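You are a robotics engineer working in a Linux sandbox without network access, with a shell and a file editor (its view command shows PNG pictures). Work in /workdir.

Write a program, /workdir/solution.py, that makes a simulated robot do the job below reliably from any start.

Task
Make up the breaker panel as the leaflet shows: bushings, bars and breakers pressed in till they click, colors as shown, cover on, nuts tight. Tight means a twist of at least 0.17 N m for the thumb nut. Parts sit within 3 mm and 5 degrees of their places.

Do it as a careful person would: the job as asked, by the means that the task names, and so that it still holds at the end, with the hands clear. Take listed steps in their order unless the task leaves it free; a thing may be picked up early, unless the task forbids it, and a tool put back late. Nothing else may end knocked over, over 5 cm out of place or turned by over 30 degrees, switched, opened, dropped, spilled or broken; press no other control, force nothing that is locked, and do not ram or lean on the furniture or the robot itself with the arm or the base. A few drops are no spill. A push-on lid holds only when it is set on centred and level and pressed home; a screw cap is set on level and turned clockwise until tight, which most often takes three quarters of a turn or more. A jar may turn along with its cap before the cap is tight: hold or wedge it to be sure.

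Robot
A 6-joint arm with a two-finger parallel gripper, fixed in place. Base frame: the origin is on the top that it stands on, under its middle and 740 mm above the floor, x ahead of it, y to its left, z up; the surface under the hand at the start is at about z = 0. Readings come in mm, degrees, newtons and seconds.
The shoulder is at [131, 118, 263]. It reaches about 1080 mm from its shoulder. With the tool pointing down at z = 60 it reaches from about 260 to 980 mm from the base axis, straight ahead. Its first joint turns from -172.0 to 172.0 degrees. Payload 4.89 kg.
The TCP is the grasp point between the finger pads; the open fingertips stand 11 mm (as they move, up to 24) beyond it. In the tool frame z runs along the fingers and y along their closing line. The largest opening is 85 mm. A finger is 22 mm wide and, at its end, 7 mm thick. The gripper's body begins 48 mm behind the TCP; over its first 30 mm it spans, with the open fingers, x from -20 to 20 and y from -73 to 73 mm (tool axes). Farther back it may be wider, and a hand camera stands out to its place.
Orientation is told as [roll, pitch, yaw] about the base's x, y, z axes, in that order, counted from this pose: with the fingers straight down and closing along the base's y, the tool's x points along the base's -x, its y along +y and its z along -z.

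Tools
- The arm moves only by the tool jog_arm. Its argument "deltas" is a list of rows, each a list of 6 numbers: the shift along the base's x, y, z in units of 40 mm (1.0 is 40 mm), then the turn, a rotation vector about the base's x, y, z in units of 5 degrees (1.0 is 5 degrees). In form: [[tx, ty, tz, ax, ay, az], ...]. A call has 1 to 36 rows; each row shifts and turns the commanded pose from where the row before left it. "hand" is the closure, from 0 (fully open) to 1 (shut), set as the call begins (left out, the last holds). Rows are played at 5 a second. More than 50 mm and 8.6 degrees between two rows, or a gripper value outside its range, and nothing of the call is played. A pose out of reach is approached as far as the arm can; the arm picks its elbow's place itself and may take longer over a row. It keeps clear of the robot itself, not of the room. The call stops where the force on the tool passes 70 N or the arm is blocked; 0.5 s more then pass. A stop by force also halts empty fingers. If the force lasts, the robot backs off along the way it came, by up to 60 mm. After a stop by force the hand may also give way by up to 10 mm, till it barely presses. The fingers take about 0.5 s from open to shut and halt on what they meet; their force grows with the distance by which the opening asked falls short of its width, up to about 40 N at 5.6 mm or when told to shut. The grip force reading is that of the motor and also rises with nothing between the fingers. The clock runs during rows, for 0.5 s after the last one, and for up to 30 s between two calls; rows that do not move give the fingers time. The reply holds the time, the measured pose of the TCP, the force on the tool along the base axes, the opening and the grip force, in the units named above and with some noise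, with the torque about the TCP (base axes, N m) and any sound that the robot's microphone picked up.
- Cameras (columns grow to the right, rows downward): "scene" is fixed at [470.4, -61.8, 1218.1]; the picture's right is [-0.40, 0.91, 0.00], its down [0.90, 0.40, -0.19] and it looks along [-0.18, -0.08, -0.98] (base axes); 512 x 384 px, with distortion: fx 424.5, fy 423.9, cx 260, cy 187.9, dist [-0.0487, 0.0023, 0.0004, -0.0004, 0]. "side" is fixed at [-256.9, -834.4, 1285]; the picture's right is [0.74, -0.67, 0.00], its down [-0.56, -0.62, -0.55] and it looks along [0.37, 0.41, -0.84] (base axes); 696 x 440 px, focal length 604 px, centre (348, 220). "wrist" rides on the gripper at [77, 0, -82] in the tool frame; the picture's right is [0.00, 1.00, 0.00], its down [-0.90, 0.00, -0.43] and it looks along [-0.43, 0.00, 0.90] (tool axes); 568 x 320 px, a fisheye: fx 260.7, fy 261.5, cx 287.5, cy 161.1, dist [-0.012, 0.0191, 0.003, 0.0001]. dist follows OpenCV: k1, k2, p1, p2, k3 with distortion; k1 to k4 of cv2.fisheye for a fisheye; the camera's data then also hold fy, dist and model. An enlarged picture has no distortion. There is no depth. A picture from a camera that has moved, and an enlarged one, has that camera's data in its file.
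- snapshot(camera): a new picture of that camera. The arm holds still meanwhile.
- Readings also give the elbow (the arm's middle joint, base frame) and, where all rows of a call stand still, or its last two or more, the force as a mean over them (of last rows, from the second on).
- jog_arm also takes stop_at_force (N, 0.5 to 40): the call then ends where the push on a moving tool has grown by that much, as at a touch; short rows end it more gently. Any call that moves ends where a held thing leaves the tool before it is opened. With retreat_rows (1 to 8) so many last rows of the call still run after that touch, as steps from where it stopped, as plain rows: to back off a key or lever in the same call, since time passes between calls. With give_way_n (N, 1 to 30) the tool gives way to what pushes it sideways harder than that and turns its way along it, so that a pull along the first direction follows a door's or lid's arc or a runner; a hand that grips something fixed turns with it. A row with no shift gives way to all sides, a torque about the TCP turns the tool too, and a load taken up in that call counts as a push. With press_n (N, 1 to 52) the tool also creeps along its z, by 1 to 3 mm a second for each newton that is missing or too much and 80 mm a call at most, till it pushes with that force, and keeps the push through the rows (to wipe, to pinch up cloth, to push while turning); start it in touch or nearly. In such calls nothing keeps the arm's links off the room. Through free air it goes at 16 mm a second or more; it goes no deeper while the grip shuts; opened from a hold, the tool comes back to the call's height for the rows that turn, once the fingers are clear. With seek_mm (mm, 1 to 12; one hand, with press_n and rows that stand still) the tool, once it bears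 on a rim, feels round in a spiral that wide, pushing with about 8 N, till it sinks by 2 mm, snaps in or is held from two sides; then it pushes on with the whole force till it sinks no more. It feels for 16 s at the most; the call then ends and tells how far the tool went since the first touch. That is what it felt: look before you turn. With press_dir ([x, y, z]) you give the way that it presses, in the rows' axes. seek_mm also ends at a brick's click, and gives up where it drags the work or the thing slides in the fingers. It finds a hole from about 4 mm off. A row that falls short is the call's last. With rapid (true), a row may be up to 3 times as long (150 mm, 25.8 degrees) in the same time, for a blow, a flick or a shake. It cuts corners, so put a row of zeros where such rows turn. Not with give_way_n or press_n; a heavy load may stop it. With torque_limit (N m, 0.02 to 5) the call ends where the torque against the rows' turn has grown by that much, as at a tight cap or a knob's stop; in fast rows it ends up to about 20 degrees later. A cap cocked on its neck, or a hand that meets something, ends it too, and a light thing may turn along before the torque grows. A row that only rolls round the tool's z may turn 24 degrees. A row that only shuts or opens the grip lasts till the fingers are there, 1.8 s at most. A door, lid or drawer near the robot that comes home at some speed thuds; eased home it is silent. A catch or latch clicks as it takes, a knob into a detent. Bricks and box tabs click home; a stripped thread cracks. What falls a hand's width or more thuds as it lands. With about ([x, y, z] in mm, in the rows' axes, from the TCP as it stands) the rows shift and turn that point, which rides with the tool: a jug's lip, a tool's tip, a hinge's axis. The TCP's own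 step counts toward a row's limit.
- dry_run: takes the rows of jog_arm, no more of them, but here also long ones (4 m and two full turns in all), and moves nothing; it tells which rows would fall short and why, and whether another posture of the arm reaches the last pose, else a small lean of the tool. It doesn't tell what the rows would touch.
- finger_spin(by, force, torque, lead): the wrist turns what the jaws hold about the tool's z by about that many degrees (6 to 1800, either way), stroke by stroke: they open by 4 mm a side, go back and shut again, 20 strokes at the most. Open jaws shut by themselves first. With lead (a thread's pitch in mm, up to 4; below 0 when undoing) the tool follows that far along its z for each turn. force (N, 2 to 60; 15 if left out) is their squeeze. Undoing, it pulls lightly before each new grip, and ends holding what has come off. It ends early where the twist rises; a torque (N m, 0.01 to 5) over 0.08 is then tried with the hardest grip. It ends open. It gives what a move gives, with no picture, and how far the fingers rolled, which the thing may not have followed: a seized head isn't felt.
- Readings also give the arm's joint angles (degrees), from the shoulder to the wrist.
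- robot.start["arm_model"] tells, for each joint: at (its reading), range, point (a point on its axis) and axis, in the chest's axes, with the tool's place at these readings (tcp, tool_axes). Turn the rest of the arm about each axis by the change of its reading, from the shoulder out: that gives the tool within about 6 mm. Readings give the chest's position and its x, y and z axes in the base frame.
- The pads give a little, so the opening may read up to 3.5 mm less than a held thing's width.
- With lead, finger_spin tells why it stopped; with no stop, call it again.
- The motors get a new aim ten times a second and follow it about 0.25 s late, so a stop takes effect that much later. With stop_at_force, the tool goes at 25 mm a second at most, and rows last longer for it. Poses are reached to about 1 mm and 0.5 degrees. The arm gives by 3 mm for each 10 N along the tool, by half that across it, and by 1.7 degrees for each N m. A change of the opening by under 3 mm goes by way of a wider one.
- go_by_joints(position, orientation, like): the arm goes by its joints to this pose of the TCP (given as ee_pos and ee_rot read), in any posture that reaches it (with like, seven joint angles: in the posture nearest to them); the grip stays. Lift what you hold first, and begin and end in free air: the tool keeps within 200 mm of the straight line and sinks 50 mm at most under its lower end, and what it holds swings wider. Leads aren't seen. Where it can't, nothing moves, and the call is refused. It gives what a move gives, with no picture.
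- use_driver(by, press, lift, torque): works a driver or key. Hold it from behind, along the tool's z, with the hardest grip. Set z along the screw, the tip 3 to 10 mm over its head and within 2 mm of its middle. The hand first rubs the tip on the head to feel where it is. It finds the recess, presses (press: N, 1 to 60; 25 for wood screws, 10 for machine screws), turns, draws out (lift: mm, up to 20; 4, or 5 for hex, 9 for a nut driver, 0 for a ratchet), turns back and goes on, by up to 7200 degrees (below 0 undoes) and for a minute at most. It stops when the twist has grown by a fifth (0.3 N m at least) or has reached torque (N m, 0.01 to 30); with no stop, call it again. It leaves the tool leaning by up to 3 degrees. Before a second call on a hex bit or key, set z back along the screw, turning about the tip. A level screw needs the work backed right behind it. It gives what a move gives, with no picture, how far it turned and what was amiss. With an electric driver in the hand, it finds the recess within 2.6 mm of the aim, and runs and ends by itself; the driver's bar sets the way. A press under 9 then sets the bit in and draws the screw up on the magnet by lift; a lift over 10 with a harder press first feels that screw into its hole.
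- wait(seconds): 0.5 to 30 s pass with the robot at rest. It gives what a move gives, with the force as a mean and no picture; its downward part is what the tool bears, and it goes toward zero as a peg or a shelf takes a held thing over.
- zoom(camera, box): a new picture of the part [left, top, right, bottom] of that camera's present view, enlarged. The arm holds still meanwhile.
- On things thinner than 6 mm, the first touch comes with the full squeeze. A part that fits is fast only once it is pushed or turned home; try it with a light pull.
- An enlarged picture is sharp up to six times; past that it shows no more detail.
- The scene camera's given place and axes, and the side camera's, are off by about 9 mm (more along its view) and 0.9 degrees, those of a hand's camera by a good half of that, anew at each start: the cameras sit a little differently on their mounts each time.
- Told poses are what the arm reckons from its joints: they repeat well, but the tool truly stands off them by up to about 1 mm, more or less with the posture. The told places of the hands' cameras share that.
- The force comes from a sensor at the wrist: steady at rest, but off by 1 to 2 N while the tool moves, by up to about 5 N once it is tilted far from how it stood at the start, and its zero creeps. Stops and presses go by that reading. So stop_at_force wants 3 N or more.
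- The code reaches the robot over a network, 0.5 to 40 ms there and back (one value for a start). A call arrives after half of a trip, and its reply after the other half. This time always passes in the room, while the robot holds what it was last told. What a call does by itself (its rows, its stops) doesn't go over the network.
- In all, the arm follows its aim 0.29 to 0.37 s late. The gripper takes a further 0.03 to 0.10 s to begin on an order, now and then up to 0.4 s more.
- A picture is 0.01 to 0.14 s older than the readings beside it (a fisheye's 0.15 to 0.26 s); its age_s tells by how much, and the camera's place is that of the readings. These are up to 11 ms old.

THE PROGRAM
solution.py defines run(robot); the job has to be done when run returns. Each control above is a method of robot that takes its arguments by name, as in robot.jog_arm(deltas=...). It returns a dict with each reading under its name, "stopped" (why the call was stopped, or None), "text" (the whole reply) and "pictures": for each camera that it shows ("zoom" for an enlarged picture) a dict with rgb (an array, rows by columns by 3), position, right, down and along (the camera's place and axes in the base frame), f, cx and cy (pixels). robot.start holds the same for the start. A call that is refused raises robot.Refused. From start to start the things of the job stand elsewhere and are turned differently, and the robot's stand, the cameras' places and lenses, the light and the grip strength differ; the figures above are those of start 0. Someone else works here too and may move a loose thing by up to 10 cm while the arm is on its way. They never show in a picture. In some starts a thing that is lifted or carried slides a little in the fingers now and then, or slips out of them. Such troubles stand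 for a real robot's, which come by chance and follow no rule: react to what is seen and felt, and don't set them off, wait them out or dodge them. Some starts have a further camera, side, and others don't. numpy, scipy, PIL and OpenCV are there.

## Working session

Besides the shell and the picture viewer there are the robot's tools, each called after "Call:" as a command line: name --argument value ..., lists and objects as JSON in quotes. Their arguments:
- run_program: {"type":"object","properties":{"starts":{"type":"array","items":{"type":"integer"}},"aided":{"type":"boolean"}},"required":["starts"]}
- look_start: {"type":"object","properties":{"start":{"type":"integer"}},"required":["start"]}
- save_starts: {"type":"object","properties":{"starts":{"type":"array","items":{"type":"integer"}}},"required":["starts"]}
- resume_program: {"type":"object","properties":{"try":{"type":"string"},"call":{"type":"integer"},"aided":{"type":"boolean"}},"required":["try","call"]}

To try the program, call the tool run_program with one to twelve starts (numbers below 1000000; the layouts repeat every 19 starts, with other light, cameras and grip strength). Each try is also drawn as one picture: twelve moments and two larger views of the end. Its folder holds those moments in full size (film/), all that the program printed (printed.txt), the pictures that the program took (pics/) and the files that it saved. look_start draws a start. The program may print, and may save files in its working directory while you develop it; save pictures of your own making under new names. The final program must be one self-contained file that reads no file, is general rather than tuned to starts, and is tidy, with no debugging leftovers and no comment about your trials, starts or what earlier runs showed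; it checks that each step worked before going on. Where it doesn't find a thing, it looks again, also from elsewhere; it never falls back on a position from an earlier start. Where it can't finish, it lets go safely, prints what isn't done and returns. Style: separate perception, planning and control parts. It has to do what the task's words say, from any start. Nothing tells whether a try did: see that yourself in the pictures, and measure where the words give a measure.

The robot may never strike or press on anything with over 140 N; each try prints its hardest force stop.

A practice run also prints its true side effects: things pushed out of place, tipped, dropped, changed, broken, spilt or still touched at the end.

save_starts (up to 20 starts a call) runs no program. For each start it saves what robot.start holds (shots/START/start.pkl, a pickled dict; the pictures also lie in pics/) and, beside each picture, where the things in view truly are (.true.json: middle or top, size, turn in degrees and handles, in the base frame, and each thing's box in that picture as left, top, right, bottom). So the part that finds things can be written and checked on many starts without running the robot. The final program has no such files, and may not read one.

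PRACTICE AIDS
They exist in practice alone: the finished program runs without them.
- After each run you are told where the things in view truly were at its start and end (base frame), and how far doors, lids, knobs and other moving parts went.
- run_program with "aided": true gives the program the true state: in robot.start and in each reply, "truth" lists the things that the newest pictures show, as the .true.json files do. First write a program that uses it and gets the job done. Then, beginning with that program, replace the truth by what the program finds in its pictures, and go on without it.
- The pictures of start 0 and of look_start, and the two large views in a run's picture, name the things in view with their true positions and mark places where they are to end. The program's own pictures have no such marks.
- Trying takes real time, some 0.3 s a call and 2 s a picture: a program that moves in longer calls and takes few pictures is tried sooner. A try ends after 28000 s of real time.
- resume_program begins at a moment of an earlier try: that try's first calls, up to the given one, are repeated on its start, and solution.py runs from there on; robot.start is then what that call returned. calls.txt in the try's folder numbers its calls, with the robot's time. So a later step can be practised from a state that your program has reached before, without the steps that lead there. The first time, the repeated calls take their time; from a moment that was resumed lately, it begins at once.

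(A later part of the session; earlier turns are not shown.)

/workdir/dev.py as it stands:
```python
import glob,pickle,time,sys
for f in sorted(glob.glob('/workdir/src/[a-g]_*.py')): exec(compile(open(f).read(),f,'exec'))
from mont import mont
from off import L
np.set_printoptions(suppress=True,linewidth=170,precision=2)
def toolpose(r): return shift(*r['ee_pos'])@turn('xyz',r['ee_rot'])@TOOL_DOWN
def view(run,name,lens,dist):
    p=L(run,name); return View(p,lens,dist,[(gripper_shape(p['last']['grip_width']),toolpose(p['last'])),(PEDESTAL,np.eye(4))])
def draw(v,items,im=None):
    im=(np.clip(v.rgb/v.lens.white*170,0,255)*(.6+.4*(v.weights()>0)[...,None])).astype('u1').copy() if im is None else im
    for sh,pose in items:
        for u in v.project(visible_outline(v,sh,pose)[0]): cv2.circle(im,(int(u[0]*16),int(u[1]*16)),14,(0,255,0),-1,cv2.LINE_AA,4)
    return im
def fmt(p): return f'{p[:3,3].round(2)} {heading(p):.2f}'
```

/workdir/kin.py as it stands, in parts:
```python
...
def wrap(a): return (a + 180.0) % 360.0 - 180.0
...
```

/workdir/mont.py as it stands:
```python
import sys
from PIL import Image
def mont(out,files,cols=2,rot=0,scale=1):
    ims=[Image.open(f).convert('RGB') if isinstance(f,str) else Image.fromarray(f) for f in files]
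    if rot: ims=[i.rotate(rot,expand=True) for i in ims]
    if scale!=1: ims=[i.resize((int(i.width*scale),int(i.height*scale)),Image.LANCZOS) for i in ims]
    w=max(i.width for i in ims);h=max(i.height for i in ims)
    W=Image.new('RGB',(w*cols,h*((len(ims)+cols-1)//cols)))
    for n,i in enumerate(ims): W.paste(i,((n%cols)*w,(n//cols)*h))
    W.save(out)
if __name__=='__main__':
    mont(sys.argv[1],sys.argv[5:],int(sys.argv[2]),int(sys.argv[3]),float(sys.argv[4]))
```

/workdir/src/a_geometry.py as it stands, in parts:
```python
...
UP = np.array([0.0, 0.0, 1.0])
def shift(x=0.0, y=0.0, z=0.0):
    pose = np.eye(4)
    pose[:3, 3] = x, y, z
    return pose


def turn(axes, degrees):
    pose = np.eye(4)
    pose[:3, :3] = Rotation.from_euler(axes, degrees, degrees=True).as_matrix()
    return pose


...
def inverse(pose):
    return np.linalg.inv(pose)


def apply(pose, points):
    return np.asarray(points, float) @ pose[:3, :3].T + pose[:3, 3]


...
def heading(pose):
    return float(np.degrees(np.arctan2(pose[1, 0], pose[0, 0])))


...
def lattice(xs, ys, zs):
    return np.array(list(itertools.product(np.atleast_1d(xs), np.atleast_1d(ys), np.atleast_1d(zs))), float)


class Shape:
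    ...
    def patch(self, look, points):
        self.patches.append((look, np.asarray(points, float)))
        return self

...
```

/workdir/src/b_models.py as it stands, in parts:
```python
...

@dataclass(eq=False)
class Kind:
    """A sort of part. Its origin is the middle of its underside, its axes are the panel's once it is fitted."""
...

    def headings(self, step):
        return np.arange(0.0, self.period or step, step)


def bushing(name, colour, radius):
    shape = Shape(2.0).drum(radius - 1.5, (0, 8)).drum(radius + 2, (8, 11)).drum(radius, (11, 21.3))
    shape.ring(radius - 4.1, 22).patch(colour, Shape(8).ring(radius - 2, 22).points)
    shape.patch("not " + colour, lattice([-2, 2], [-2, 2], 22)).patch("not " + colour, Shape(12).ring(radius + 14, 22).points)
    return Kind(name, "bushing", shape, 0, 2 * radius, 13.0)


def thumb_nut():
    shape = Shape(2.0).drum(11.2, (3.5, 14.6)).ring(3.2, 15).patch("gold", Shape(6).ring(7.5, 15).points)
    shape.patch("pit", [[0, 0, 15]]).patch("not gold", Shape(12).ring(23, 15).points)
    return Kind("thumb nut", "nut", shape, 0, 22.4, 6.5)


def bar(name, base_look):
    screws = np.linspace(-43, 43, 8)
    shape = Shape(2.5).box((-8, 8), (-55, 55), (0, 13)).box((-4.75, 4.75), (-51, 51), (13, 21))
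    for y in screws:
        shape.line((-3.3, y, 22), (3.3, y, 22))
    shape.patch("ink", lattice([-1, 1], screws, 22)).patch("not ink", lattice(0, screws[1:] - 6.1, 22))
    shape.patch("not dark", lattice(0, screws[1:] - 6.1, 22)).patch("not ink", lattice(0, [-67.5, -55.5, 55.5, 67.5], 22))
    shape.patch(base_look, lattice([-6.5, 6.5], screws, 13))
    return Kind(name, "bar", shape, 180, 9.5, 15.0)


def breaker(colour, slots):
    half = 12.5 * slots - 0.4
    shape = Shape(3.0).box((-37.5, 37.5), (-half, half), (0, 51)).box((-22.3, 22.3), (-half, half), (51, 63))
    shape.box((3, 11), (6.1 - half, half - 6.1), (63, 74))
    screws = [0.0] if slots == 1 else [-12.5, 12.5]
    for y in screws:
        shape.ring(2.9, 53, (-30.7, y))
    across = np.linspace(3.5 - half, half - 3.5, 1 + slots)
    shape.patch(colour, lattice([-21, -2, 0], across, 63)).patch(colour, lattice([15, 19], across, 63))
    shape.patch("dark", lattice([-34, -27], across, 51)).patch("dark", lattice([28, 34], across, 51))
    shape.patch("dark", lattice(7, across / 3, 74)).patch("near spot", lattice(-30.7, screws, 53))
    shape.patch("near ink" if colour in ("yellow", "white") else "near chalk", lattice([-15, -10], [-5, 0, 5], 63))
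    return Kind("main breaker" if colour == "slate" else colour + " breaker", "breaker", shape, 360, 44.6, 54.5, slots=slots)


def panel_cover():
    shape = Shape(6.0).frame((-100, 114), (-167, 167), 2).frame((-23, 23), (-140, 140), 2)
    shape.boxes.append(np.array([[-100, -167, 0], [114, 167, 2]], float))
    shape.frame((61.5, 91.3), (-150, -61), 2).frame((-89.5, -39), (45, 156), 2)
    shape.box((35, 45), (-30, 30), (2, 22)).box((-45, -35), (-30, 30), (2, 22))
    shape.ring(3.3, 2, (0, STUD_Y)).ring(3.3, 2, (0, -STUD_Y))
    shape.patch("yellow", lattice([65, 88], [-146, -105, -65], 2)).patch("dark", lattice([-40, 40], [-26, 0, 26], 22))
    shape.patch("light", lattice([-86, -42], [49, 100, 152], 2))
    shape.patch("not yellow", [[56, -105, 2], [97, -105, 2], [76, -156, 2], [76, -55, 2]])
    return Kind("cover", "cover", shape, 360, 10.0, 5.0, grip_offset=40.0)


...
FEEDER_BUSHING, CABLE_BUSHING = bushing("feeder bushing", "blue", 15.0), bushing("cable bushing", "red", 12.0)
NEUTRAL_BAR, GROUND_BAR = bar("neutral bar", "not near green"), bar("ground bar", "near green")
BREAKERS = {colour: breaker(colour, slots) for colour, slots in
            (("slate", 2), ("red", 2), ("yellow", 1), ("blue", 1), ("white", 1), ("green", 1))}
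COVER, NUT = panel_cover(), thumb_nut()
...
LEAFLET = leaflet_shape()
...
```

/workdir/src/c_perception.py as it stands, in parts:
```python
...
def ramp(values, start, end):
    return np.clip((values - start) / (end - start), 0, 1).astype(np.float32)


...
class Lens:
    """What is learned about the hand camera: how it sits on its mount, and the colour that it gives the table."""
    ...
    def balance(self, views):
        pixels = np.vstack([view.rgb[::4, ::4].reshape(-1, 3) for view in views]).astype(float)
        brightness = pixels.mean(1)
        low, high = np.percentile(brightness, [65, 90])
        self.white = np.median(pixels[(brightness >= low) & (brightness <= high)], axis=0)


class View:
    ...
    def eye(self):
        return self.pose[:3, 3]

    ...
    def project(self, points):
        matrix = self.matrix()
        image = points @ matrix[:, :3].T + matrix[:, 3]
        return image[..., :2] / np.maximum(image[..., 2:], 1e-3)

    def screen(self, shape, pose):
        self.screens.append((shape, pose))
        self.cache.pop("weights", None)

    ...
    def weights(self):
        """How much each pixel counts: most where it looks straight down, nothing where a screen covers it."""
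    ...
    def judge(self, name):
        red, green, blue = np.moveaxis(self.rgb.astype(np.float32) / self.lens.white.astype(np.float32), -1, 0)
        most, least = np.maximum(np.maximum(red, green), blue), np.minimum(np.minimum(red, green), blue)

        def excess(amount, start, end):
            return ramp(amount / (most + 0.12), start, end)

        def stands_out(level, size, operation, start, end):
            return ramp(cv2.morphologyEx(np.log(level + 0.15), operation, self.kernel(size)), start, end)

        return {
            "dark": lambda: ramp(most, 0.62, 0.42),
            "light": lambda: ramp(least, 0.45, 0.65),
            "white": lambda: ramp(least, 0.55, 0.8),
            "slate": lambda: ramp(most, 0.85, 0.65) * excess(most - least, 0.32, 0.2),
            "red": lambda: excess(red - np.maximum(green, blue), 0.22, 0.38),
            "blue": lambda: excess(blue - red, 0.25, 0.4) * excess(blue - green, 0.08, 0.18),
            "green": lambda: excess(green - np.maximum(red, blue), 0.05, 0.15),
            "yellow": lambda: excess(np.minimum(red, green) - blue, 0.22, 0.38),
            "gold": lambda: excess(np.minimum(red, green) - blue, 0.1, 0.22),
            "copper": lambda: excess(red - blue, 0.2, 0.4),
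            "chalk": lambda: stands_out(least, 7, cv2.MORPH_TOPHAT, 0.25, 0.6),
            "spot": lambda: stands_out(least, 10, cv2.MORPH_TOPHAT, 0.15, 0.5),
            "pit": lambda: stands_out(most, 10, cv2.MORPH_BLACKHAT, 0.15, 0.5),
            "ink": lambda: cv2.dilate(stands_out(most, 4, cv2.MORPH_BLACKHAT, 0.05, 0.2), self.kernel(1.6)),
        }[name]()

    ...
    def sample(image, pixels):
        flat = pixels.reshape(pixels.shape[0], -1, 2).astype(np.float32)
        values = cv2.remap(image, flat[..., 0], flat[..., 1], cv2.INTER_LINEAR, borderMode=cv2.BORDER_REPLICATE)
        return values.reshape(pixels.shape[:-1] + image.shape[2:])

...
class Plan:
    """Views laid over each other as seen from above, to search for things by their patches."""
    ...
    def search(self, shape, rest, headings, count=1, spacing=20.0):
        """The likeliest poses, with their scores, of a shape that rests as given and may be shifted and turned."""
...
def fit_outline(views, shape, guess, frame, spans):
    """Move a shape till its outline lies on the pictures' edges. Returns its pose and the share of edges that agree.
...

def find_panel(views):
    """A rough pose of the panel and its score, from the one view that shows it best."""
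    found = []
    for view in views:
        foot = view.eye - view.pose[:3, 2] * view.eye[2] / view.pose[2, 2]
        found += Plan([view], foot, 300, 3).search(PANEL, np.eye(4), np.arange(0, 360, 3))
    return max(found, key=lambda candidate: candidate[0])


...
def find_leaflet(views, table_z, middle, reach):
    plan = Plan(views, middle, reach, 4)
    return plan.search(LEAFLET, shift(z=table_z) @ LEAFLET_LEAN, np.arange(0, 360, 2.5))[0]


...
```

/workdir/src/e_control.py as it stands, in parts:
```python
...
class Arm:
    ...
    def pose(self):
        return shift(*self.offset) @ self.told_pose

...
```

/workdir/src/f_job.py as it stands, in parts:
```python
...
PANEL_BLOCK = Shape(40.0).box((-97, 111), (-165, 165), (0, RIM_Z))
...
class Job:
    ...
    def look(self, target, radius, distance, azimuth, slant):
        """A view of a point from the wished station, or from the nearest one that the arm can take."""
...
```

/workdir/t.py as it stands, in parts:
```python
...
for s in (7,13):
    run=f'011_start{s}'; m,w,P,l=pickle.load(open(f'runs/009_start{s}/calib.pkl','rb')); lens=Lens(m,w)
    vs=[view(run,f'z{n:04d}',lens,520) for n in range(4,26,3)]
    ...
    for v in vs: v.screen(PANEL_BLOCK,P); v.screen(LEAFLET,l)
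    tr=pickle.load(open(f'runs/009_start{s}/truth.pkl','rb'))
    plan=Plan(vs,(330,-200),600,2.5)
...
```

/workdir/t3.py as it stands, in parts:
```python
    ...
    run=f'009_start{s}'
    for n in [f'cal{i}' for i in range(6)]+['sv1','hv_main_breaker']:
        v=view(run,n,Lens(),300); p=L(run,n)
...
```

```bash
cd /workdir && cat > t2.py <<'E'
from dev import *
K={k.name:k for k in [COVER,*BREAKERS.values(),NEUTRAL_BAR,GROUND_BAR,FEEDER_BUSHING,CABLE_BUSHING,NUT]}; K['panel cover']=COVER
ims=[]
for s in (2,7,11,13):
    run=f'009_start{s}'; m,w,P,l=pickle.load(open(f'runs/009_start{s}/calib.pkl','rb')); lens=Lens(m,w)
    tr=pickle.load(open(f'runs/009_start{s}/truth.pkl','rb'))
    for f in sorted(glob.glob(f'runs/{run}/hv_*.pkl')):
        n=f.split('/')[-1][:-4]; k=K[n[3:].replace('_',' ')]
        v=view(run,n,lens,200); ax=v.pose[:3,2]; foot=v.eye-ax*(v.eye[2]-20)/ax[2]; d=np.linalg.norm(foot-v.eye); v=view(run,n,lens,d)
        t=time.time()
        sc,p=Plan([v],foot,60,1.5).search(k.shape,shift(z=P[2,3]),k.headings(3))[0]
        q,ag=fit_outline([v],k.shape,p,p,(2,2 if k.family!='bar' else 14,0,0,0,3 if k.period else 0))
        e=min([(np.hypot(*(q[:2,3]-x['centre'][:2])),wrap(2*(heading(q)-x['yaw']-90))/2,q[:2,3]-x['centre'][:2]) for x in tr],key=lambda a:a[0])
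        ps=[f"{lk}:{v.sample(v.look(lk),v.project(apply(q,pts))[None]).mean():.2f}" for lk,pts in k.shape.patches]
        print(s,k.name[:9],f'd{d:.0f} {time.time()-t:.1f}s {sc:.2f}/{ag:.2f}',e[2],f'{e[1]:.1f}',' '.join(ps))
        if s==7:
            im=draw(v,[(k.shape,q)])
            for lk,pts in k.shape.patches:
                for u in v.project(apply(q,pts)): cv2.circle(im,tuple(u.astype(int)),2,(255,0,255),-1)
            ims.append(im)
mont('v/a.png',ims,4,0,0.7)
E
python t2.py
```

```text
2 blue brea d268 0.3s 0.17/0.50 [-1.97  1.39] -4.2 blue:0.90 blue:1.00 dark:0.53 dark:0.69 dark:0.01 near spot:1.00 near chalk:1.00
2 cable bus d402 0.1s 0.08/0.15 [ 44.89 -89.79] 14.0 red:0.00 not red:1.00 not red:1.00
2 feeder bu d232 0.1s 1.00/0.93 [-0.25 -0.25] 17.0 blue:1.00 not blue:1.00 not blue:1.00
2 green bre d268 0.3s 0.52/0.94 [-1.67 -0.5 ] 0.1 green:1.00 green:1.00 dark:0.62 dark:0.80 dark:0.27 near spot:1.00 near chalk:1.00
2 ground ba d232 0.2s 0.80/0.86 [-1.69 -0.52] 0.4 ink:0.98 not ink:1.00 not dark:1.00 not ink:0.75 near green:1.00
2 main brea d268 0.3s 0.48/0.44 [-1.4   8.48] 1.8 slate:0.95 slate:1.00 dark:0.59 dark:0.84 dark:0.80 near spot:0.15 near chalk:1.00
2 neutral b d234 0.2s 0.77/0.70 [-0.87 -0.67] 0.9 ink:1.00 not ink:0.96 not dark:1.00 not ink:0.96 not near green:1.00
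2 cover d436 0.2s 0.14/0.22 [ -26.31 -169.6 ] 69.7 yellow:0.33 dark:0.63 light:0.40 not yellow:1.00
2 red break d268 0.3s 0.15/0.40 [-2.04  1.78] 6.0 red:0.89 red:0.83 dark:0.30 dark:0.90 dark:0.30 near spot:1.00 near chalk:1.00
2 white bre d268 0.2s 0.53/0.97 [-1.01 -0.8 ] -0.7 white:1.00 white:1.00 dark:0.60 dark:1.00 dark:0.52 near spot:1.00 near ink:1.00
2 yellow br d269 0.3s 0.33/0.48 [-0.9   1.12] 4.3 yellow:0.88 yellow:0.99 dark:0.42 dark:0.91 dark:0.59 near spot:1.00 near ink:1.00
7 blue brea d257 0.3s 0.22/0.47 [2.1  2.17] 3.7 blue:0.89 blue:0.99 dark:0.22 dark:0.80 dark:0.50 near spot:1.00 near chalk:1.00
7 cable bus d222 0.1s 1.00/0.47 [ 0.58 -0.22] 23.0 red:1.00 not red:0.98 not red:1.00
7 feeder bu d222 0.1s 1.00/0.89 [ 1.66 -0.08] 11.0 blue:1.00 not blue:1.00 not blue:1.00
7 green bre d257 0.2s 0.63/0.91 [1.33 0.03] 0.2 green:0.99 green:1.00 dark:0.60 dark:1.00 dark:0.67 near spot:1.00 near chalk:1.00
7 ground ba d221 0.1s 0.81/0.74 [ 1.11 -0.38] -0.5 ink:1.00 not ink:1.00 not dark:1.00 not ink:0.96 near green:1.00
7 main brea d258 0.2s 0.52/0.29 [ -1.53 -26.48] 84.9 slate:0.92 slate:1.00 dark:0.41 dark:1.00 dark:1.00 near spot:0.55 near chalk:1.00
7 neutral b d223 0.2s 0.88/0.71 [ 1.5  -0.47] -0.2 ink:1.00 not ink:1.00 not dark:1.00 not ink:0.91 not near green:1.00
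7 cover d423 0.1s 0.11/0.10 [ -22.86 -167.83] 75.5 yellow:0.33 dark:0.45 light:0.42 not yellow:0.75
7 red break d257 0.2s 0.08/0.95 [ 1.21 -0.07] -0.2 red:0.87 red:0.83 dark:0.16 dark:0.87 dark:0.07 near spot:1.00 near chalk:1.00
7 white bre d257 0.2s 0.51/0.59 [1.1  0.93] -1.4 white:1.00 white:1.00 dark:0.65 dark:0.88 dark:0.41 near spot:1.00 near ink:1.00
7 yellow br d257 0.2s 0.25/0.28 [ 3.2  -6.32] 41.1 yellow:0.56 yellow:0.44 dark:0.88 dark:1.00 dark:1.00 near spot:0.39 near ink:1.00
11 blue brea d257 0.2s 0.20/0.86 [0.84 0.89] 0.3 blue:0.93 blue:1.00 dark:0.04 dark:0.74 dark:0.04 near spot:1.00 near chalk:1.00
11 cable bus d392 0.1s 0.08/0.00 [-63.08 -77.52] -29.0 red:0.00 not red:1.00 not red:1.00
11 feeder bu d222 0.1s 1.00/0.93 [0.01 0.99] 29.0 blue:1.00 not blue:1.00 not blue:1.00
11 green bre d258 0.2s 0.31/0.78 [0.16 1.01] -0.7 green:0.98 green:1.00 dark:0.42 dark:0.71 dark:0.07 near spot:1.00 near chalk:1.00
11 ground ba d222 0.2s 0.76/0.57 [-0.12  0.7 ] 2.9 ink:0.94 not ink:1.00 not dark:1.00 not ink:0.98 near green:0.94
11 main brea d258 0.2s 0.48/0.51 [0.7  4.65] 0.1 slate:0.94 slate:0.83 dark:0.71 dark:1.00 dark:0.65 near spot:1.00 near chalk:1.00
11 neutral b d222 0.2s 0.92/0.87 [0.27 1.1 ] 0.7 ink:0.92 not ink:1.00 not dark:1.00 not ink:1.00 not near green:1.00
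11 cover d425 0.2s 0.13/0.34 [  1.14 -40.64] -0.4 yellow:0.67 dark:0.33 light:0.81 not yellow:0.75
11 red break d258 0.2s 0.21/0.53 [0.06 4.13] 0.0 red:0.98 red:0.83 dark:0.46 dark:1.00 dark:0.57 near spot:1.00 near chalk:1.00
11 white bre d257 0.2s 0.35/0.18 [ 3.54 -5.83] 33.9 white:0.83 white:0.50 dark:0.97 dark:1.00 dark:1.00 near spot:0.00 near ink:1.00
11 yellow br d258 0.2s 0.21/0.96 [0.14 0.93] -0.5 yellow:0.92 yellow:1.00 dark:0.32 dark:0.48 dark:0.00 near spot:1.00 near ink:1.00
13 blue brea d278 0.2s 0.04/0.36 [0.73 4.05] 0.2 blue:0.69 blue:0.62 dark:0.50 dark:0.49 dark:0.50 near spot:1.00 near chalk:0.77
13 cable bus d412 0.1s 0.08/0.12 [-62.72 -82.6 ] -33.0 red:0.00 not red:1.00 not red:1.00
13 feeder bu d243 0.1s 1.00/0.92 [1.19 0.89] 5.0 blue:1.00 not blue:1.00 not blue:1.00
13 green bre d278 0.2s 0.14/0.41 [1.6  4.38] 0.3 green:0.96 green:1.00 dark:0.50 dark:0.61 dark:0.50 near spot:1.00 near chalk:0.82
13 ground ba d243 0.2s 0.74/0.58 [0.96 0.15] -0.2 ink:0.99 not ink:1.00 not dark:1.00 not ink:0.83 near green:1.00
13 main brea d278 0.3s 0.37/0.23 [ -2.72 -22.96] 84.2 slate:0.46 slate:1.00 dark:0.56 dark:1.00 dark:1.00 near spot:0.56 near chalk:1.00
13 neutral b d440 0.2s 0.22/0.08 [ 37.41 -55.2 ] 87.0 ink:0.12 not ink:1.00 not dark:1.00 not ink:0.89 not near green:1.00
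13 cover d445 0.2s 0.12/0.10 [  12.47 -162.39] 70.6 yellow:0.33 dark:0.49 light:0.46 not yellow:1.00
13 red break d277 0.3s 0.02/0.58 [0.88 1.25] 1.7 red:0.58 red:0.95 dark:0.00 dark:0.55 dark:0.00 near spot:1.00 near chalk:0.88
13 white bre d279 0.3s 0.28/0.15 [-15.54 -11.3 ] -84.2 white:0.54 white:0.65 dark:0.75 dark:1.00 dark:1.00 near spot:1.00 near ink:0.78
13 yellow br d278 0.2s 0.09/0.21 [-8.54 -6.3 ] -85.0 yellow:0.13 yellow:0.59 dark:0.75 dark:1.00 dark:0.12 near spot:1.00 near ink:0.42
```

View /workdir/v/a.png

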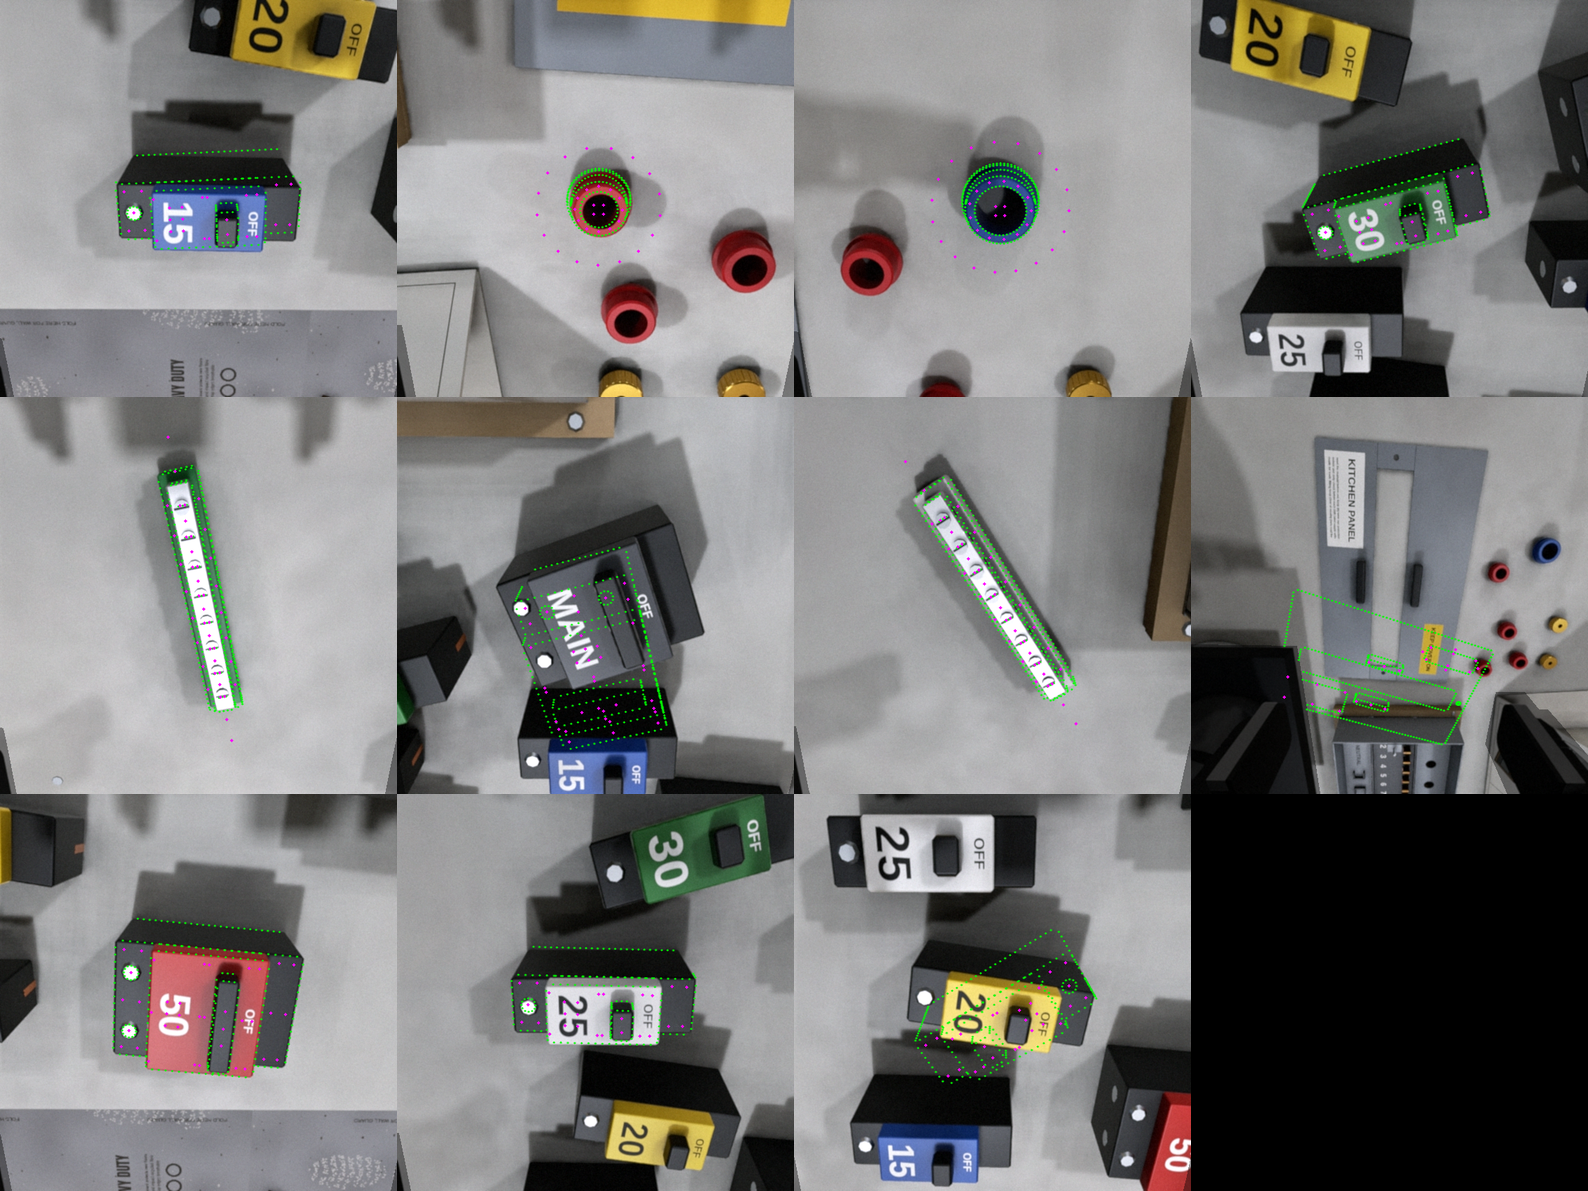

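```bash
cd /workdir && python - <<'E'
s=open('src/b_models.py').read()
a=s.index('    shape.patch(colour, lattice([-21, -2, 0]'); b=s.index('    return Kind("main breaker"')
s=s[:a]+'''    ends = np.vstack([lattice([-35, -26, 27, 34], across, 51), lattice(7, across / 3, 74)])
    shape.patch(colour, lattice([-21, -2, 0], across, 63)).patch(colour, lattice([15, 21], across, 63))
    shape.patch("dull", ends).patch("not chalk", ends).patch("near spot", lattice(-30.7, screws, 53))
    shape.patch("near ink" if colour in ("yellow", "white") else "near chalk", lattice([-15, -10], [-5, 0, 5], 63))
    if colour != "slate":
        shape.patch("not " + colour, ends)
'''+s[b:]
s=s.replace('''.patch("dark", lattice([-40, 40], [-26, 0, 26], 22))''','''.patch("dull", lattice([-40, 40], [-26, 0, 26], 22))''')
s=s.replace('''    def headings(self, step):
        return np.arange(0.0, self.period or step, step)
''','''    def headings(self, step):
        return np.arange(0.0, self.period or step, step)

    @property
    def bounds(self):
        corners = self.shape.corners()
        return np.array([corners.min(0), corners.max(0)])

    @property
    def radius(self):
        return float(np.linalg.norm(self.shape.corners()[:, :2], axis=1).max())


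@dataclass(eq=False)
class Part:
    kind: Kind
    pose: np.ndarray
    score: float = 1.0

    @property
    def middle(self):
        return apply(self.pose, self.kind.bounds.mean(0))

    def overlaps(self, other):
        """Whether the middle of either lies over the other."""
        for one, two in ((self, other), (other, self)):
            (low, high), point = one.kind.bounds, apply(inverse(one.pose), two.middle)
            if np.all((point[:2] > low[:2] - 5) & (point[:2] < high[:2] + 5)):
                return True
        return False
''')
open('src/b_models.py','w').write(s)
s=open('src/f_job.py').read()
a=s.index('@dataclass(eq=False)\nclass Part'); b=s.index('@dataclass(eq=False)\nclass Step')
s=s[:a]+s[b:]
open('src/f_job.py','w').write(s)
s=open('src/c_perception.py').read()
s=s.replace('''            "light": lambda''','''            "dull": lambda: ramp(most, 1.0, 0.55),
            "light": lambda''')
s=s.replace('''def find_panel(views):''','''def clearest(views, point):
    """The view that looks at a point most nearly from above."""
    return max(views, key=lambda view: view.sample(view.weights(), view.project(point[None, None]))[0, 0])


def likeness(view, shape, pose):
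    """How well a shape's patches match a view, from 0 to 1."""
    return float(np.prod([view.sample(view.look(look), view.project(apply(pose, points))[None]).mean()
                          for look, points in shape.patches]))


def refit(view, kind, guess):
    """The part that lies near a guess on a level surface, scored by its outline and its looks."""
    spans = (5, 14 if kind.family == "bar" else 5, 0, 0, 0, 0 if kind.period == 0 else min(8, 400 / kind.radius))
    pose, agreement = fit_outline([view], kind.shape, guess, guess, spans)
    return Part(kind, pose, agreement * likeness(view, kind.shape, pose) ** 0.25)


def find_parts(views, wanted, surface, middle, reach, known=()):
    """The parts that lie within reach of a point: of each wanted kind at most as many as are listed, none on a known one."""
    plan, candidates = Plan(views, middle, reach, float(np.clip(reach / 100, 1.5, 2.5))), []
    for kind in dict.fromkeys(wanted):
        headings = kind.headings(min(7.5, 400 / kind.radius))
        sectors = np.array_split(headings, 4 if kind.period == 360 else 1)
        found = [hit for sector in sectors for hit in plan.search(kind.shape, surface, sector, wanted.count(kind) + 3)]
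        best = max(score for score, _ in found)
        candidates += [refit(clearest(views, pose[:3, 3] + 15 * UP), kind, pose) for score, pose in found if score > max(0.02, 0.2 * best)]
    parts, wanted = [], list(wanted)
    for part in sorted(candidates, key=lambda candidate: -candidate.score):
        if part.score > 0.4 and part.kind in wanted and not any(part.overlaps(other) for other in [*parts, *known]):
            wanted.remove(part.kind)
            parts.append(part)
    return parts


def find_panel(views):''')
open('src/c_perception.py','w').write(s)
E
cat > t.py <<'E'
from dev import *
W=[COVER,*BREAKERS.values(),BREAKERS['yellow'],BREAKERS['yellow'],BREAKERS['blue'],NEUTRAL_BAR,GROUND_BAR,FEEDER_BUSHING,*[CABLE_BUSHING]*4,NUT,NUT]
for run,names,d in [(f'011_start{s}',[f'z{n:04d}' for n in range(4,26,3)],520) for s in (7,13)]+[(f'009_start{s}',[f'sv{i}' for i in range(6)],560) for s in (2,11)]:
    s=run.split('start')[1]; m,w,P,l=pickle.load(open(f'runs/009_start{s}/calib.pkl','rb')); lens=Lens(m,w)
    vs=[view(run,n,lens,d) for n in names]
    lens.balance(vs)
    _,l=find_leaflet(vs,P[2,3],P[:3,3],600)
    for v in vs: v.screen(PANEL_BLOCK,P); v.screen(LEAFLET,l)
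    tr=pickle.load(open(f'runs/009_start{s}/truth.pkl','rb')); t=time.time()
    parts=find_parts(vs,W,shift(z=P[2,3]),(330,-200),600); out=[]
    for p in parts:
        e=min([(np.hypot(*(p.middle[:2]-x['centre'][:2])),x['name'],wrap(2*(heading(p.pose)-x['yaw']-90))/2) for x in tr])
        out.append(f'{p.kind.name[:8]} {p.score:.2f} '+(f'{e[0]:.1f}'+(f'/{e[2]:.0f}' if p.kind.period else '')+('' if p.kind.name in e[1] else '!!'+e[1]) if e[0]<30 else f'@{p.middle[:2].round()}'))
    print(run,len(parts),f'{time.time()-t:.1f}s',' | '.join(out))
K={k.name:k for k in W}; K['panel cover']=COVER
for s in (2,7,11,13):
    run=f'009_start{s}'; m,w,P,l=pickle.load(open(f'runs/009_start{s}/calib.pkl','rb')); lens=Lens(m,w)
    tr=pickle.load(open(f'runs/009_start{s}/truth.pkl','rb')); out=[]
    for f in sorted(glob.glob(f'runs/{run}/hv_*.pkl')):
        n=f.split('/')[-1][:-4]; k=K[n[3:].replace('_',' ')]
        v=view(run,n,lens,200); ax=v.pose[:3,2]; foot=v.eye-ax*(v.eye[2]-20)/ax[2]; d=np.linalg.norm(foot-v.eye); v=view(run,n,lens,d)
        if d>300: continue
        for p in find_parts([v],[k],shift(z=P[2,3]),foot,40) or [None]:
            if p is None: out.append(k.name+' NONE'); continue
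            e=min([(np.hypot(*(p.middle[:2]-x['centre'][:2])),x['name'],wrap(2*(heading(p.pose)-x['yaw']-90))/2) for x in tr])
            out.append(f'{p.kind.name[:8]} {p.score:.2f} {e[0]:.1f}'+(f'/{e[2]:.1f}' if p.kind.period else ''))
    print(s,' | '.join(out))
E
python t.py
```

```text
011_start7 19 9.6s thumb nu 0.88 @[550.  84.] | thumb nu 0.87 @[549. 148.] | blue bre 0.84 0.8/0 | yellow b 0.84 0.7/0 | blue bre 0.79 1.0/-1 | white br 0.78 0.7/0 | feeder b 0.77 1.7 | yellow b 0.75 1.5/0 | red brea 0.74 0.7/-0 | green br 0.74 1.2/1 | yellow b 0.71 @[ 485. -570.] | main bre 0.70 1.1/-0 | ground b 0.68 1.6/-0 | cable bu 0.64 1.7 | cover 0.63 1.9/-0 | neutral  0.63 1.3/-0 | cable bu 0.62 2.3 | cable bu 0.61 1.5 | cable bu 0.57 1.5
011_start13 19 9.2s ground b 0.95 0.4/-0 | cable bu 0.94 1.8 | feeder b 0.89 1.9 | green br 0.88 0.5/0 | white br 0.88 0.8/0 | cable bu 0.87 1.6 | yellow b 0.87 0.5/-0 | yellow b 0.86 0.3/0 | blue bre 0.85 0.7/-0 | cable bu 0.83 1.1 | red brea 0.81 1.3/0 | thumb nu 0.81 @[529.  27.] | thumb nu 0.80 @[631.  63.] | blue bre 0.80 1.1/0 | cable bu 0.79 2.3 | yellow b 0.78 @[ 397. -553.] | cover 0.77 2.0/-0 | main bre 0.74 0.4/-0 | neutral  0.53 1.7/-0
009_start2 19 9.9s cable bu 0.96 1.4 | white br 0.96 2.2/-1 | thumb nu 0.94 @[535. 120.] | yellow b 0.92 1.6/-0 | cable bu 0.92 1.1 | cover 0.91 0.3/0 | blue bre 0.90 2.4/-0 | blue bre 0.88 2.2/0 | cable bu 0.88 0.5 | main bre 0.85 2.2/-0 | feeder b 0.85 1.0 | yellow b 0.84 2.1/0 | cable bu 0.83 0.7 | thumb nu 0.83 @[525.  32.] | green br 0.79 2.7/0 | yellow b 0.77 @[ 394. -561.] | red brea 0.72 2.0/0 | neutral  0.68 2.3/-0 | ground b 0.58 2.7/0
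009_start11 17 10.0s yellow b 0.90 0.3/-0 | thumb nu 0.88 @[525. 110.] | white br 0.87 1.5/-0 | thumb nu 0.85 @[587. 165.] | cover 0.81 2.0/-0 | cable bu 0.79 1.1 | cable bu 0.71 2.4 | cable bu 0.71 1.4 | yellow b 0.69 @[ 478. -560.] | yellow b 0.69 1.4/-0 | blue bre 0.65 1.7/1 | blue bre 0.63 0.6/-1 | red brea 0.49 2.0/-0 | main bre 0.48 1.4/-0 | feeder b 0.46 5.6 | cable bu 0.43 3.3 | green br 0.43 0.4/-0
2 blue bre 0.92 1.6/0.3 | feeder b 0.93 0.3 | green br 0.94 1.8/0.1 | ground b 0.73 1.3/1.0 | main bre 0.92 1.9/0.4 | neutral  0.90 1.1/-0.4 | red brea 0.95 2.1/0.4 | white br 0.97 1.3/-0.6 | yellow b 0.91 1.5/0.3
7 blue bre 0.91 1.9/-0.2 | cable bu 0.90 1.7 | feeder b 0.89 1.7 | green br 0.91 1.3/0.1 | ground b 0.71 1.1/-0.0 | main bre 0.55 2.0/-2.5 | neutral  0.72 1.6/-0.1 | red brea 0.88 1.2/-0.1 | white br 0.93 1.2/-0.1 | yellow b 0.89 1.2/0.2
11 blue bre 0.96 0.9/0.4 | feeder b 0.93 1.0 | green br 0.88 0.8/-0.0 | ground b 0.84 0.6/0.0 | main bre 0.93 1.4/-0.2 | neutral  0.85 1.1/0.9 | red brea 0.97 1.2/-0.2 | white br 0.88 1.7/-0.6 | yellow b 0.94 0.9/-0.3
13 blue bre 0.48 0.6/0.1 | feeder b 0.91 1.5 | green br 0.82 1.3/0.2 | ground b 0.55 1.0/-0.2 | main breaker NONE | red brea 0.79 0.5/-0.1 | white br 0.83 0.9/-0.2 | yellow b 0.59 1.4/-0.1
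```

```bash
cd /workdir && cat > t2.py <<'E'
from dev import *
K={k.name:k for k in [COVER,*BREAKERS.values(),NEUTRAL_BAR,GROUND_BAR,FEEDER_BUSHING,CABLE_BUSHING,NUT]}; K['panel cover']=COVER
ims=[]
for s,n in ((7,'main_breaker'),(13,'main_breaker'),(13,'blue_breaker'),(13,'yellow_breaker'),(13,'ground_bar'),(7,'neutral_bar')):
    run=f'009_start{s}'; m,w,P,l=pickle.load(open(f'runs/009_start{s}/calib.pkl','rb')); lens=Lens(m,w)
    tr=pickle.load(open(f'runs/009_start{s}/truth.pkl','rb')); k=K[n.replace('_',' ')]; n='hv_'+n
    v=view(run,n,lens,200); ax=v.pose[:3,2]; foot=v.eye-ax*(v.eye[2]-20)/ax[2]; d=np.linalg.norm(foot-v.eye); v=view(run,n,lens,d)
    x=min([x for x in tr if x['name']==k.name],key=lambda x:np.hypot(*(foot[:2]-x['centre'][:2])))
    p=refit(v,k,shift(*x['centre'][:2],P[2,3])@turn('z',x['yaw']+90)); q=p.pose
    print(s,n,f'{p.score:.2f}',fit_outline([v],k.shape,q,q,(1,1,0,0,0,1))[1],q[:2,3]-x['centre'][:2],' '.join(f"{lk}:{v.sample(v.look(lk),v.project(apply(q,pts))[None]).mean():.2f}" for lk,pts in k.shape.patches))
    ims.append(draw(v,[(k.shape,q)])[100:470,100:470].copy())
mont('v/a.png',ims,3,0,1.2)
E
python t2.py
```

```text
7 hv_main_breaker 0.89 0.9518172740936279 [1.28 0.28] slate:0.85 slate:1.00 dull:0.98 not chalk:1.00 near spot:1.00 near chalk:1.00
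13 hv_main_breaker 0.74 0.9339276552200317 [0.75 0.64] slate:0.48 slate:0.85 dull:0.87 not chalk:1.00 near spot:1.00 near chalk:1.00
13 hv_blue_breaker 0.48 0.9537037014961243 [0.27 0.59] blue:0.26 blue:0.48 dull:0.68 not chalk:1.00 near spot:1.00 near chalk:0.76 not blue:1.00
13 hv_yellow_breaker 0.60 0.9337085485458374 [1.04 0.92] yellow:0.34 yellow:0.57 dull:0.84 not chalk:1.00 near spot:1.00 near ink:1.00 not yellow:1.00
13 hv_ground_bar 0.54 0.6169569492340088 [1.   0.59] ink:0.81 not ink:1.00 not dark:1.00 not ink:0.75 near green:1.00
7 hv_neutral_bar 0.69 0.723478376865387 [ 1.36 -0.22] ink:1.00 not ink:1.00 not dark:1.00 not ink:0.81 not near green:1.00
```

View /workdir/v/a.png

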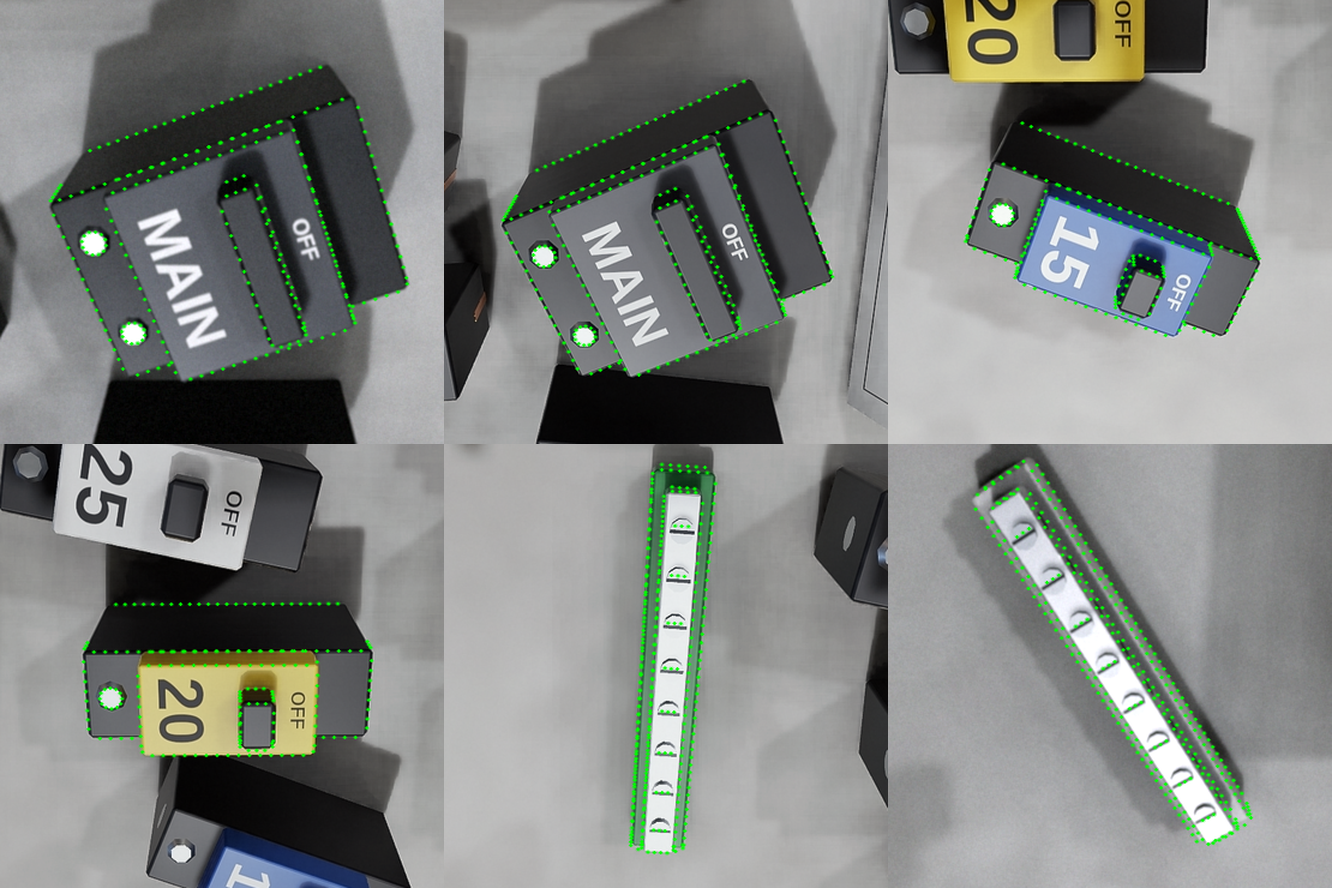

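```bash
cd /workdir && python - <<'E'
s=open('src/c_perception.py').read()
s=s.replace("return ramp(amount / (most + 0.12), start, end)","return ramp(amount / (np.minimum(most, 0.7) + 0.12), start, end)")
s=s.replace('''ramp(most, 0.85, 0.65) * excess(most - least, 0.32, 0.2)''','''ramp(most, 1.05, 0.7) * excess(most - least, 0.35, 0.22)''')
open('src/c_perception.py','w').write(s)
E
python t.py
```

```text
011_start7 19 10.1s thumb nu 0.88 @[550.  84.] | thumb nu 0.87 @[549. 148.] | blue bre 0.84 0.8/0 | yellow b 0.84 0.7/0 | blue bre 0.79 1.0/-1 | white br 0.78 0.7/0 | red brea 0.78 0.7/-0 | feeder b 0.77 1.7 | yellow b 0.75 1.5/0 | green br 0.74 1.2/1 | yellow b 0.71 @[ 485. -570.] | main bre 0.70 1.1/-0 | ground b 0.68 1.6/-0 | cable bu 0.64 1.7 | cover 0.63 1.9/-0 | neutral  0.63 1.3/-0 | cable bu 0.62 2.3 | cable bu 0.61 1.5 | cable bu 0.57 1.5
011_start13 19 9.8s ground b 0.95 0.4/-0 | cable bu 0.94 1.8 | feeder b 0.89 1.9 | green br 0.88 0.5/0 | white br 0.88 0.8/0 | cable bu 0.87 1.6 | yellow b 0.87 0.5/-0 | yellow b 0.86 0.3/0 | main bre 0.85 0.9/-1 | blue bre 0.85 0.7/-0 | cable bu 0.83 1.1 | blue bre 0.81 1.1/0 | thumb nu 0.81 @[529.  27.] | red brea 0.81 1.3/0 | thumb nu 0.80 @[631.  63.] | cable bu 0.79 2.3 | yellow b 0.79 @[ 397. -553.] | cover 0.77 2.0/-0 | neutral  0.53 1.7/-0
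009_start2 19 10.0s cable bu 0.96 1.4 | white br 0.96 2.2/-1 | yellow b 0.94 1.6/-0 | thumb nu 0.94 @[535. 120.] | cable bu 0.92 1.1 | cover 0.91 0.4/0 | blue bre 0.90 2.4/-0 | blue bre 0.88 2.2/0 | cable bu 0.88 0.5 | feeder b 0.85 1.0 | yellow b 0.85 2.1/0 | main bre 0.84 2.1/0 | cable bu 0.83 0.7 | thumb nu 0.83 @[525.  32.] | green br 0.79 2.7/0 | yellow b 0.78 @[ 394. -561.] | red brea 0.72 2.0/0 | neutral  0.68 2.3/-0 | ground b 0.58 2.7/0
009_start11 17 8.3s yellow b 0.90 0.3/-0 | thumb nu 0.88 @[525. 110.] | white br 0.87 1.5/-0 | thumb nu 0.85 @[587. 165.] | cover 0.81 2.0/-0 | cable bu 0.79 1.1 | cable bu 0.71 2.4 | cable bu 0.71 1.4 | yellow b 0.69 @[ 478. -560.] | yellow b 0.69 1.4/-0 | blue bre 0.68 1.7/1 | blue bre 0.63 0.6/-1 | red brea 0.50 2.0/-0 | main bre 0.48 1.4/-1 | feeder b 0.46 5.6 | cable bu 0.43 3.3 | green br 0.43 0.4/-0
2 blue bre 0.95 1.6/0.3 | feeder b 0.93 0.3 | green br 0.94 1.8/0.1 | ground b 0.73 1.3/1.0 | main bre 0.93 1.9/0.4 | neutral  0.90 1.1/-0.4 | red brea 0.95 2.1/0.4 | white br 0.97 1.3/-0.6 | yellow b 0.93 1.5/0.3
7 blue bre 0.93 1.9/-0.2 | cable bu 0.90 1.7 | feeder b 0.89 1.7 | green br 0.91 1.3/0.1 | ground b 0.66 1.2/-0.3 | main bre 0.95 1.5/-0.1 | neutral  0.72 1.6/-0.1 | red brea 0.91 1.2/-0.1 | white br 0.93 1.2/-0.1 | yellow b 0.94 1.2/0.2
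11 blue bre 0.97 0.9/0.4 | feeder b 0.93 1.0 | green br 0.88 0.8/-0.0 | ground b 0.84 0.6/0.0 | main bre 0.95 1.4/-0.2 | neutral  0.85 1.1/0.9 | red brea 0.97 1.2/-0.2 | white br 0.88 1.7/-0.6 | yellow b 0.96 0.9/-0.3
13 blue bre 0.81 0.6/0.1 | feeder b 0.91 1.5 | green br 0.82 1.3/0.2 | ground b 0.55 1.0/-0.2 | main bre 0.45 1.5/-5.2 | red brea 0.90 0.6/-0.1 | white br 0.83 0.9/-0.2 | yellow b 0.90 1.4/-0.1
```

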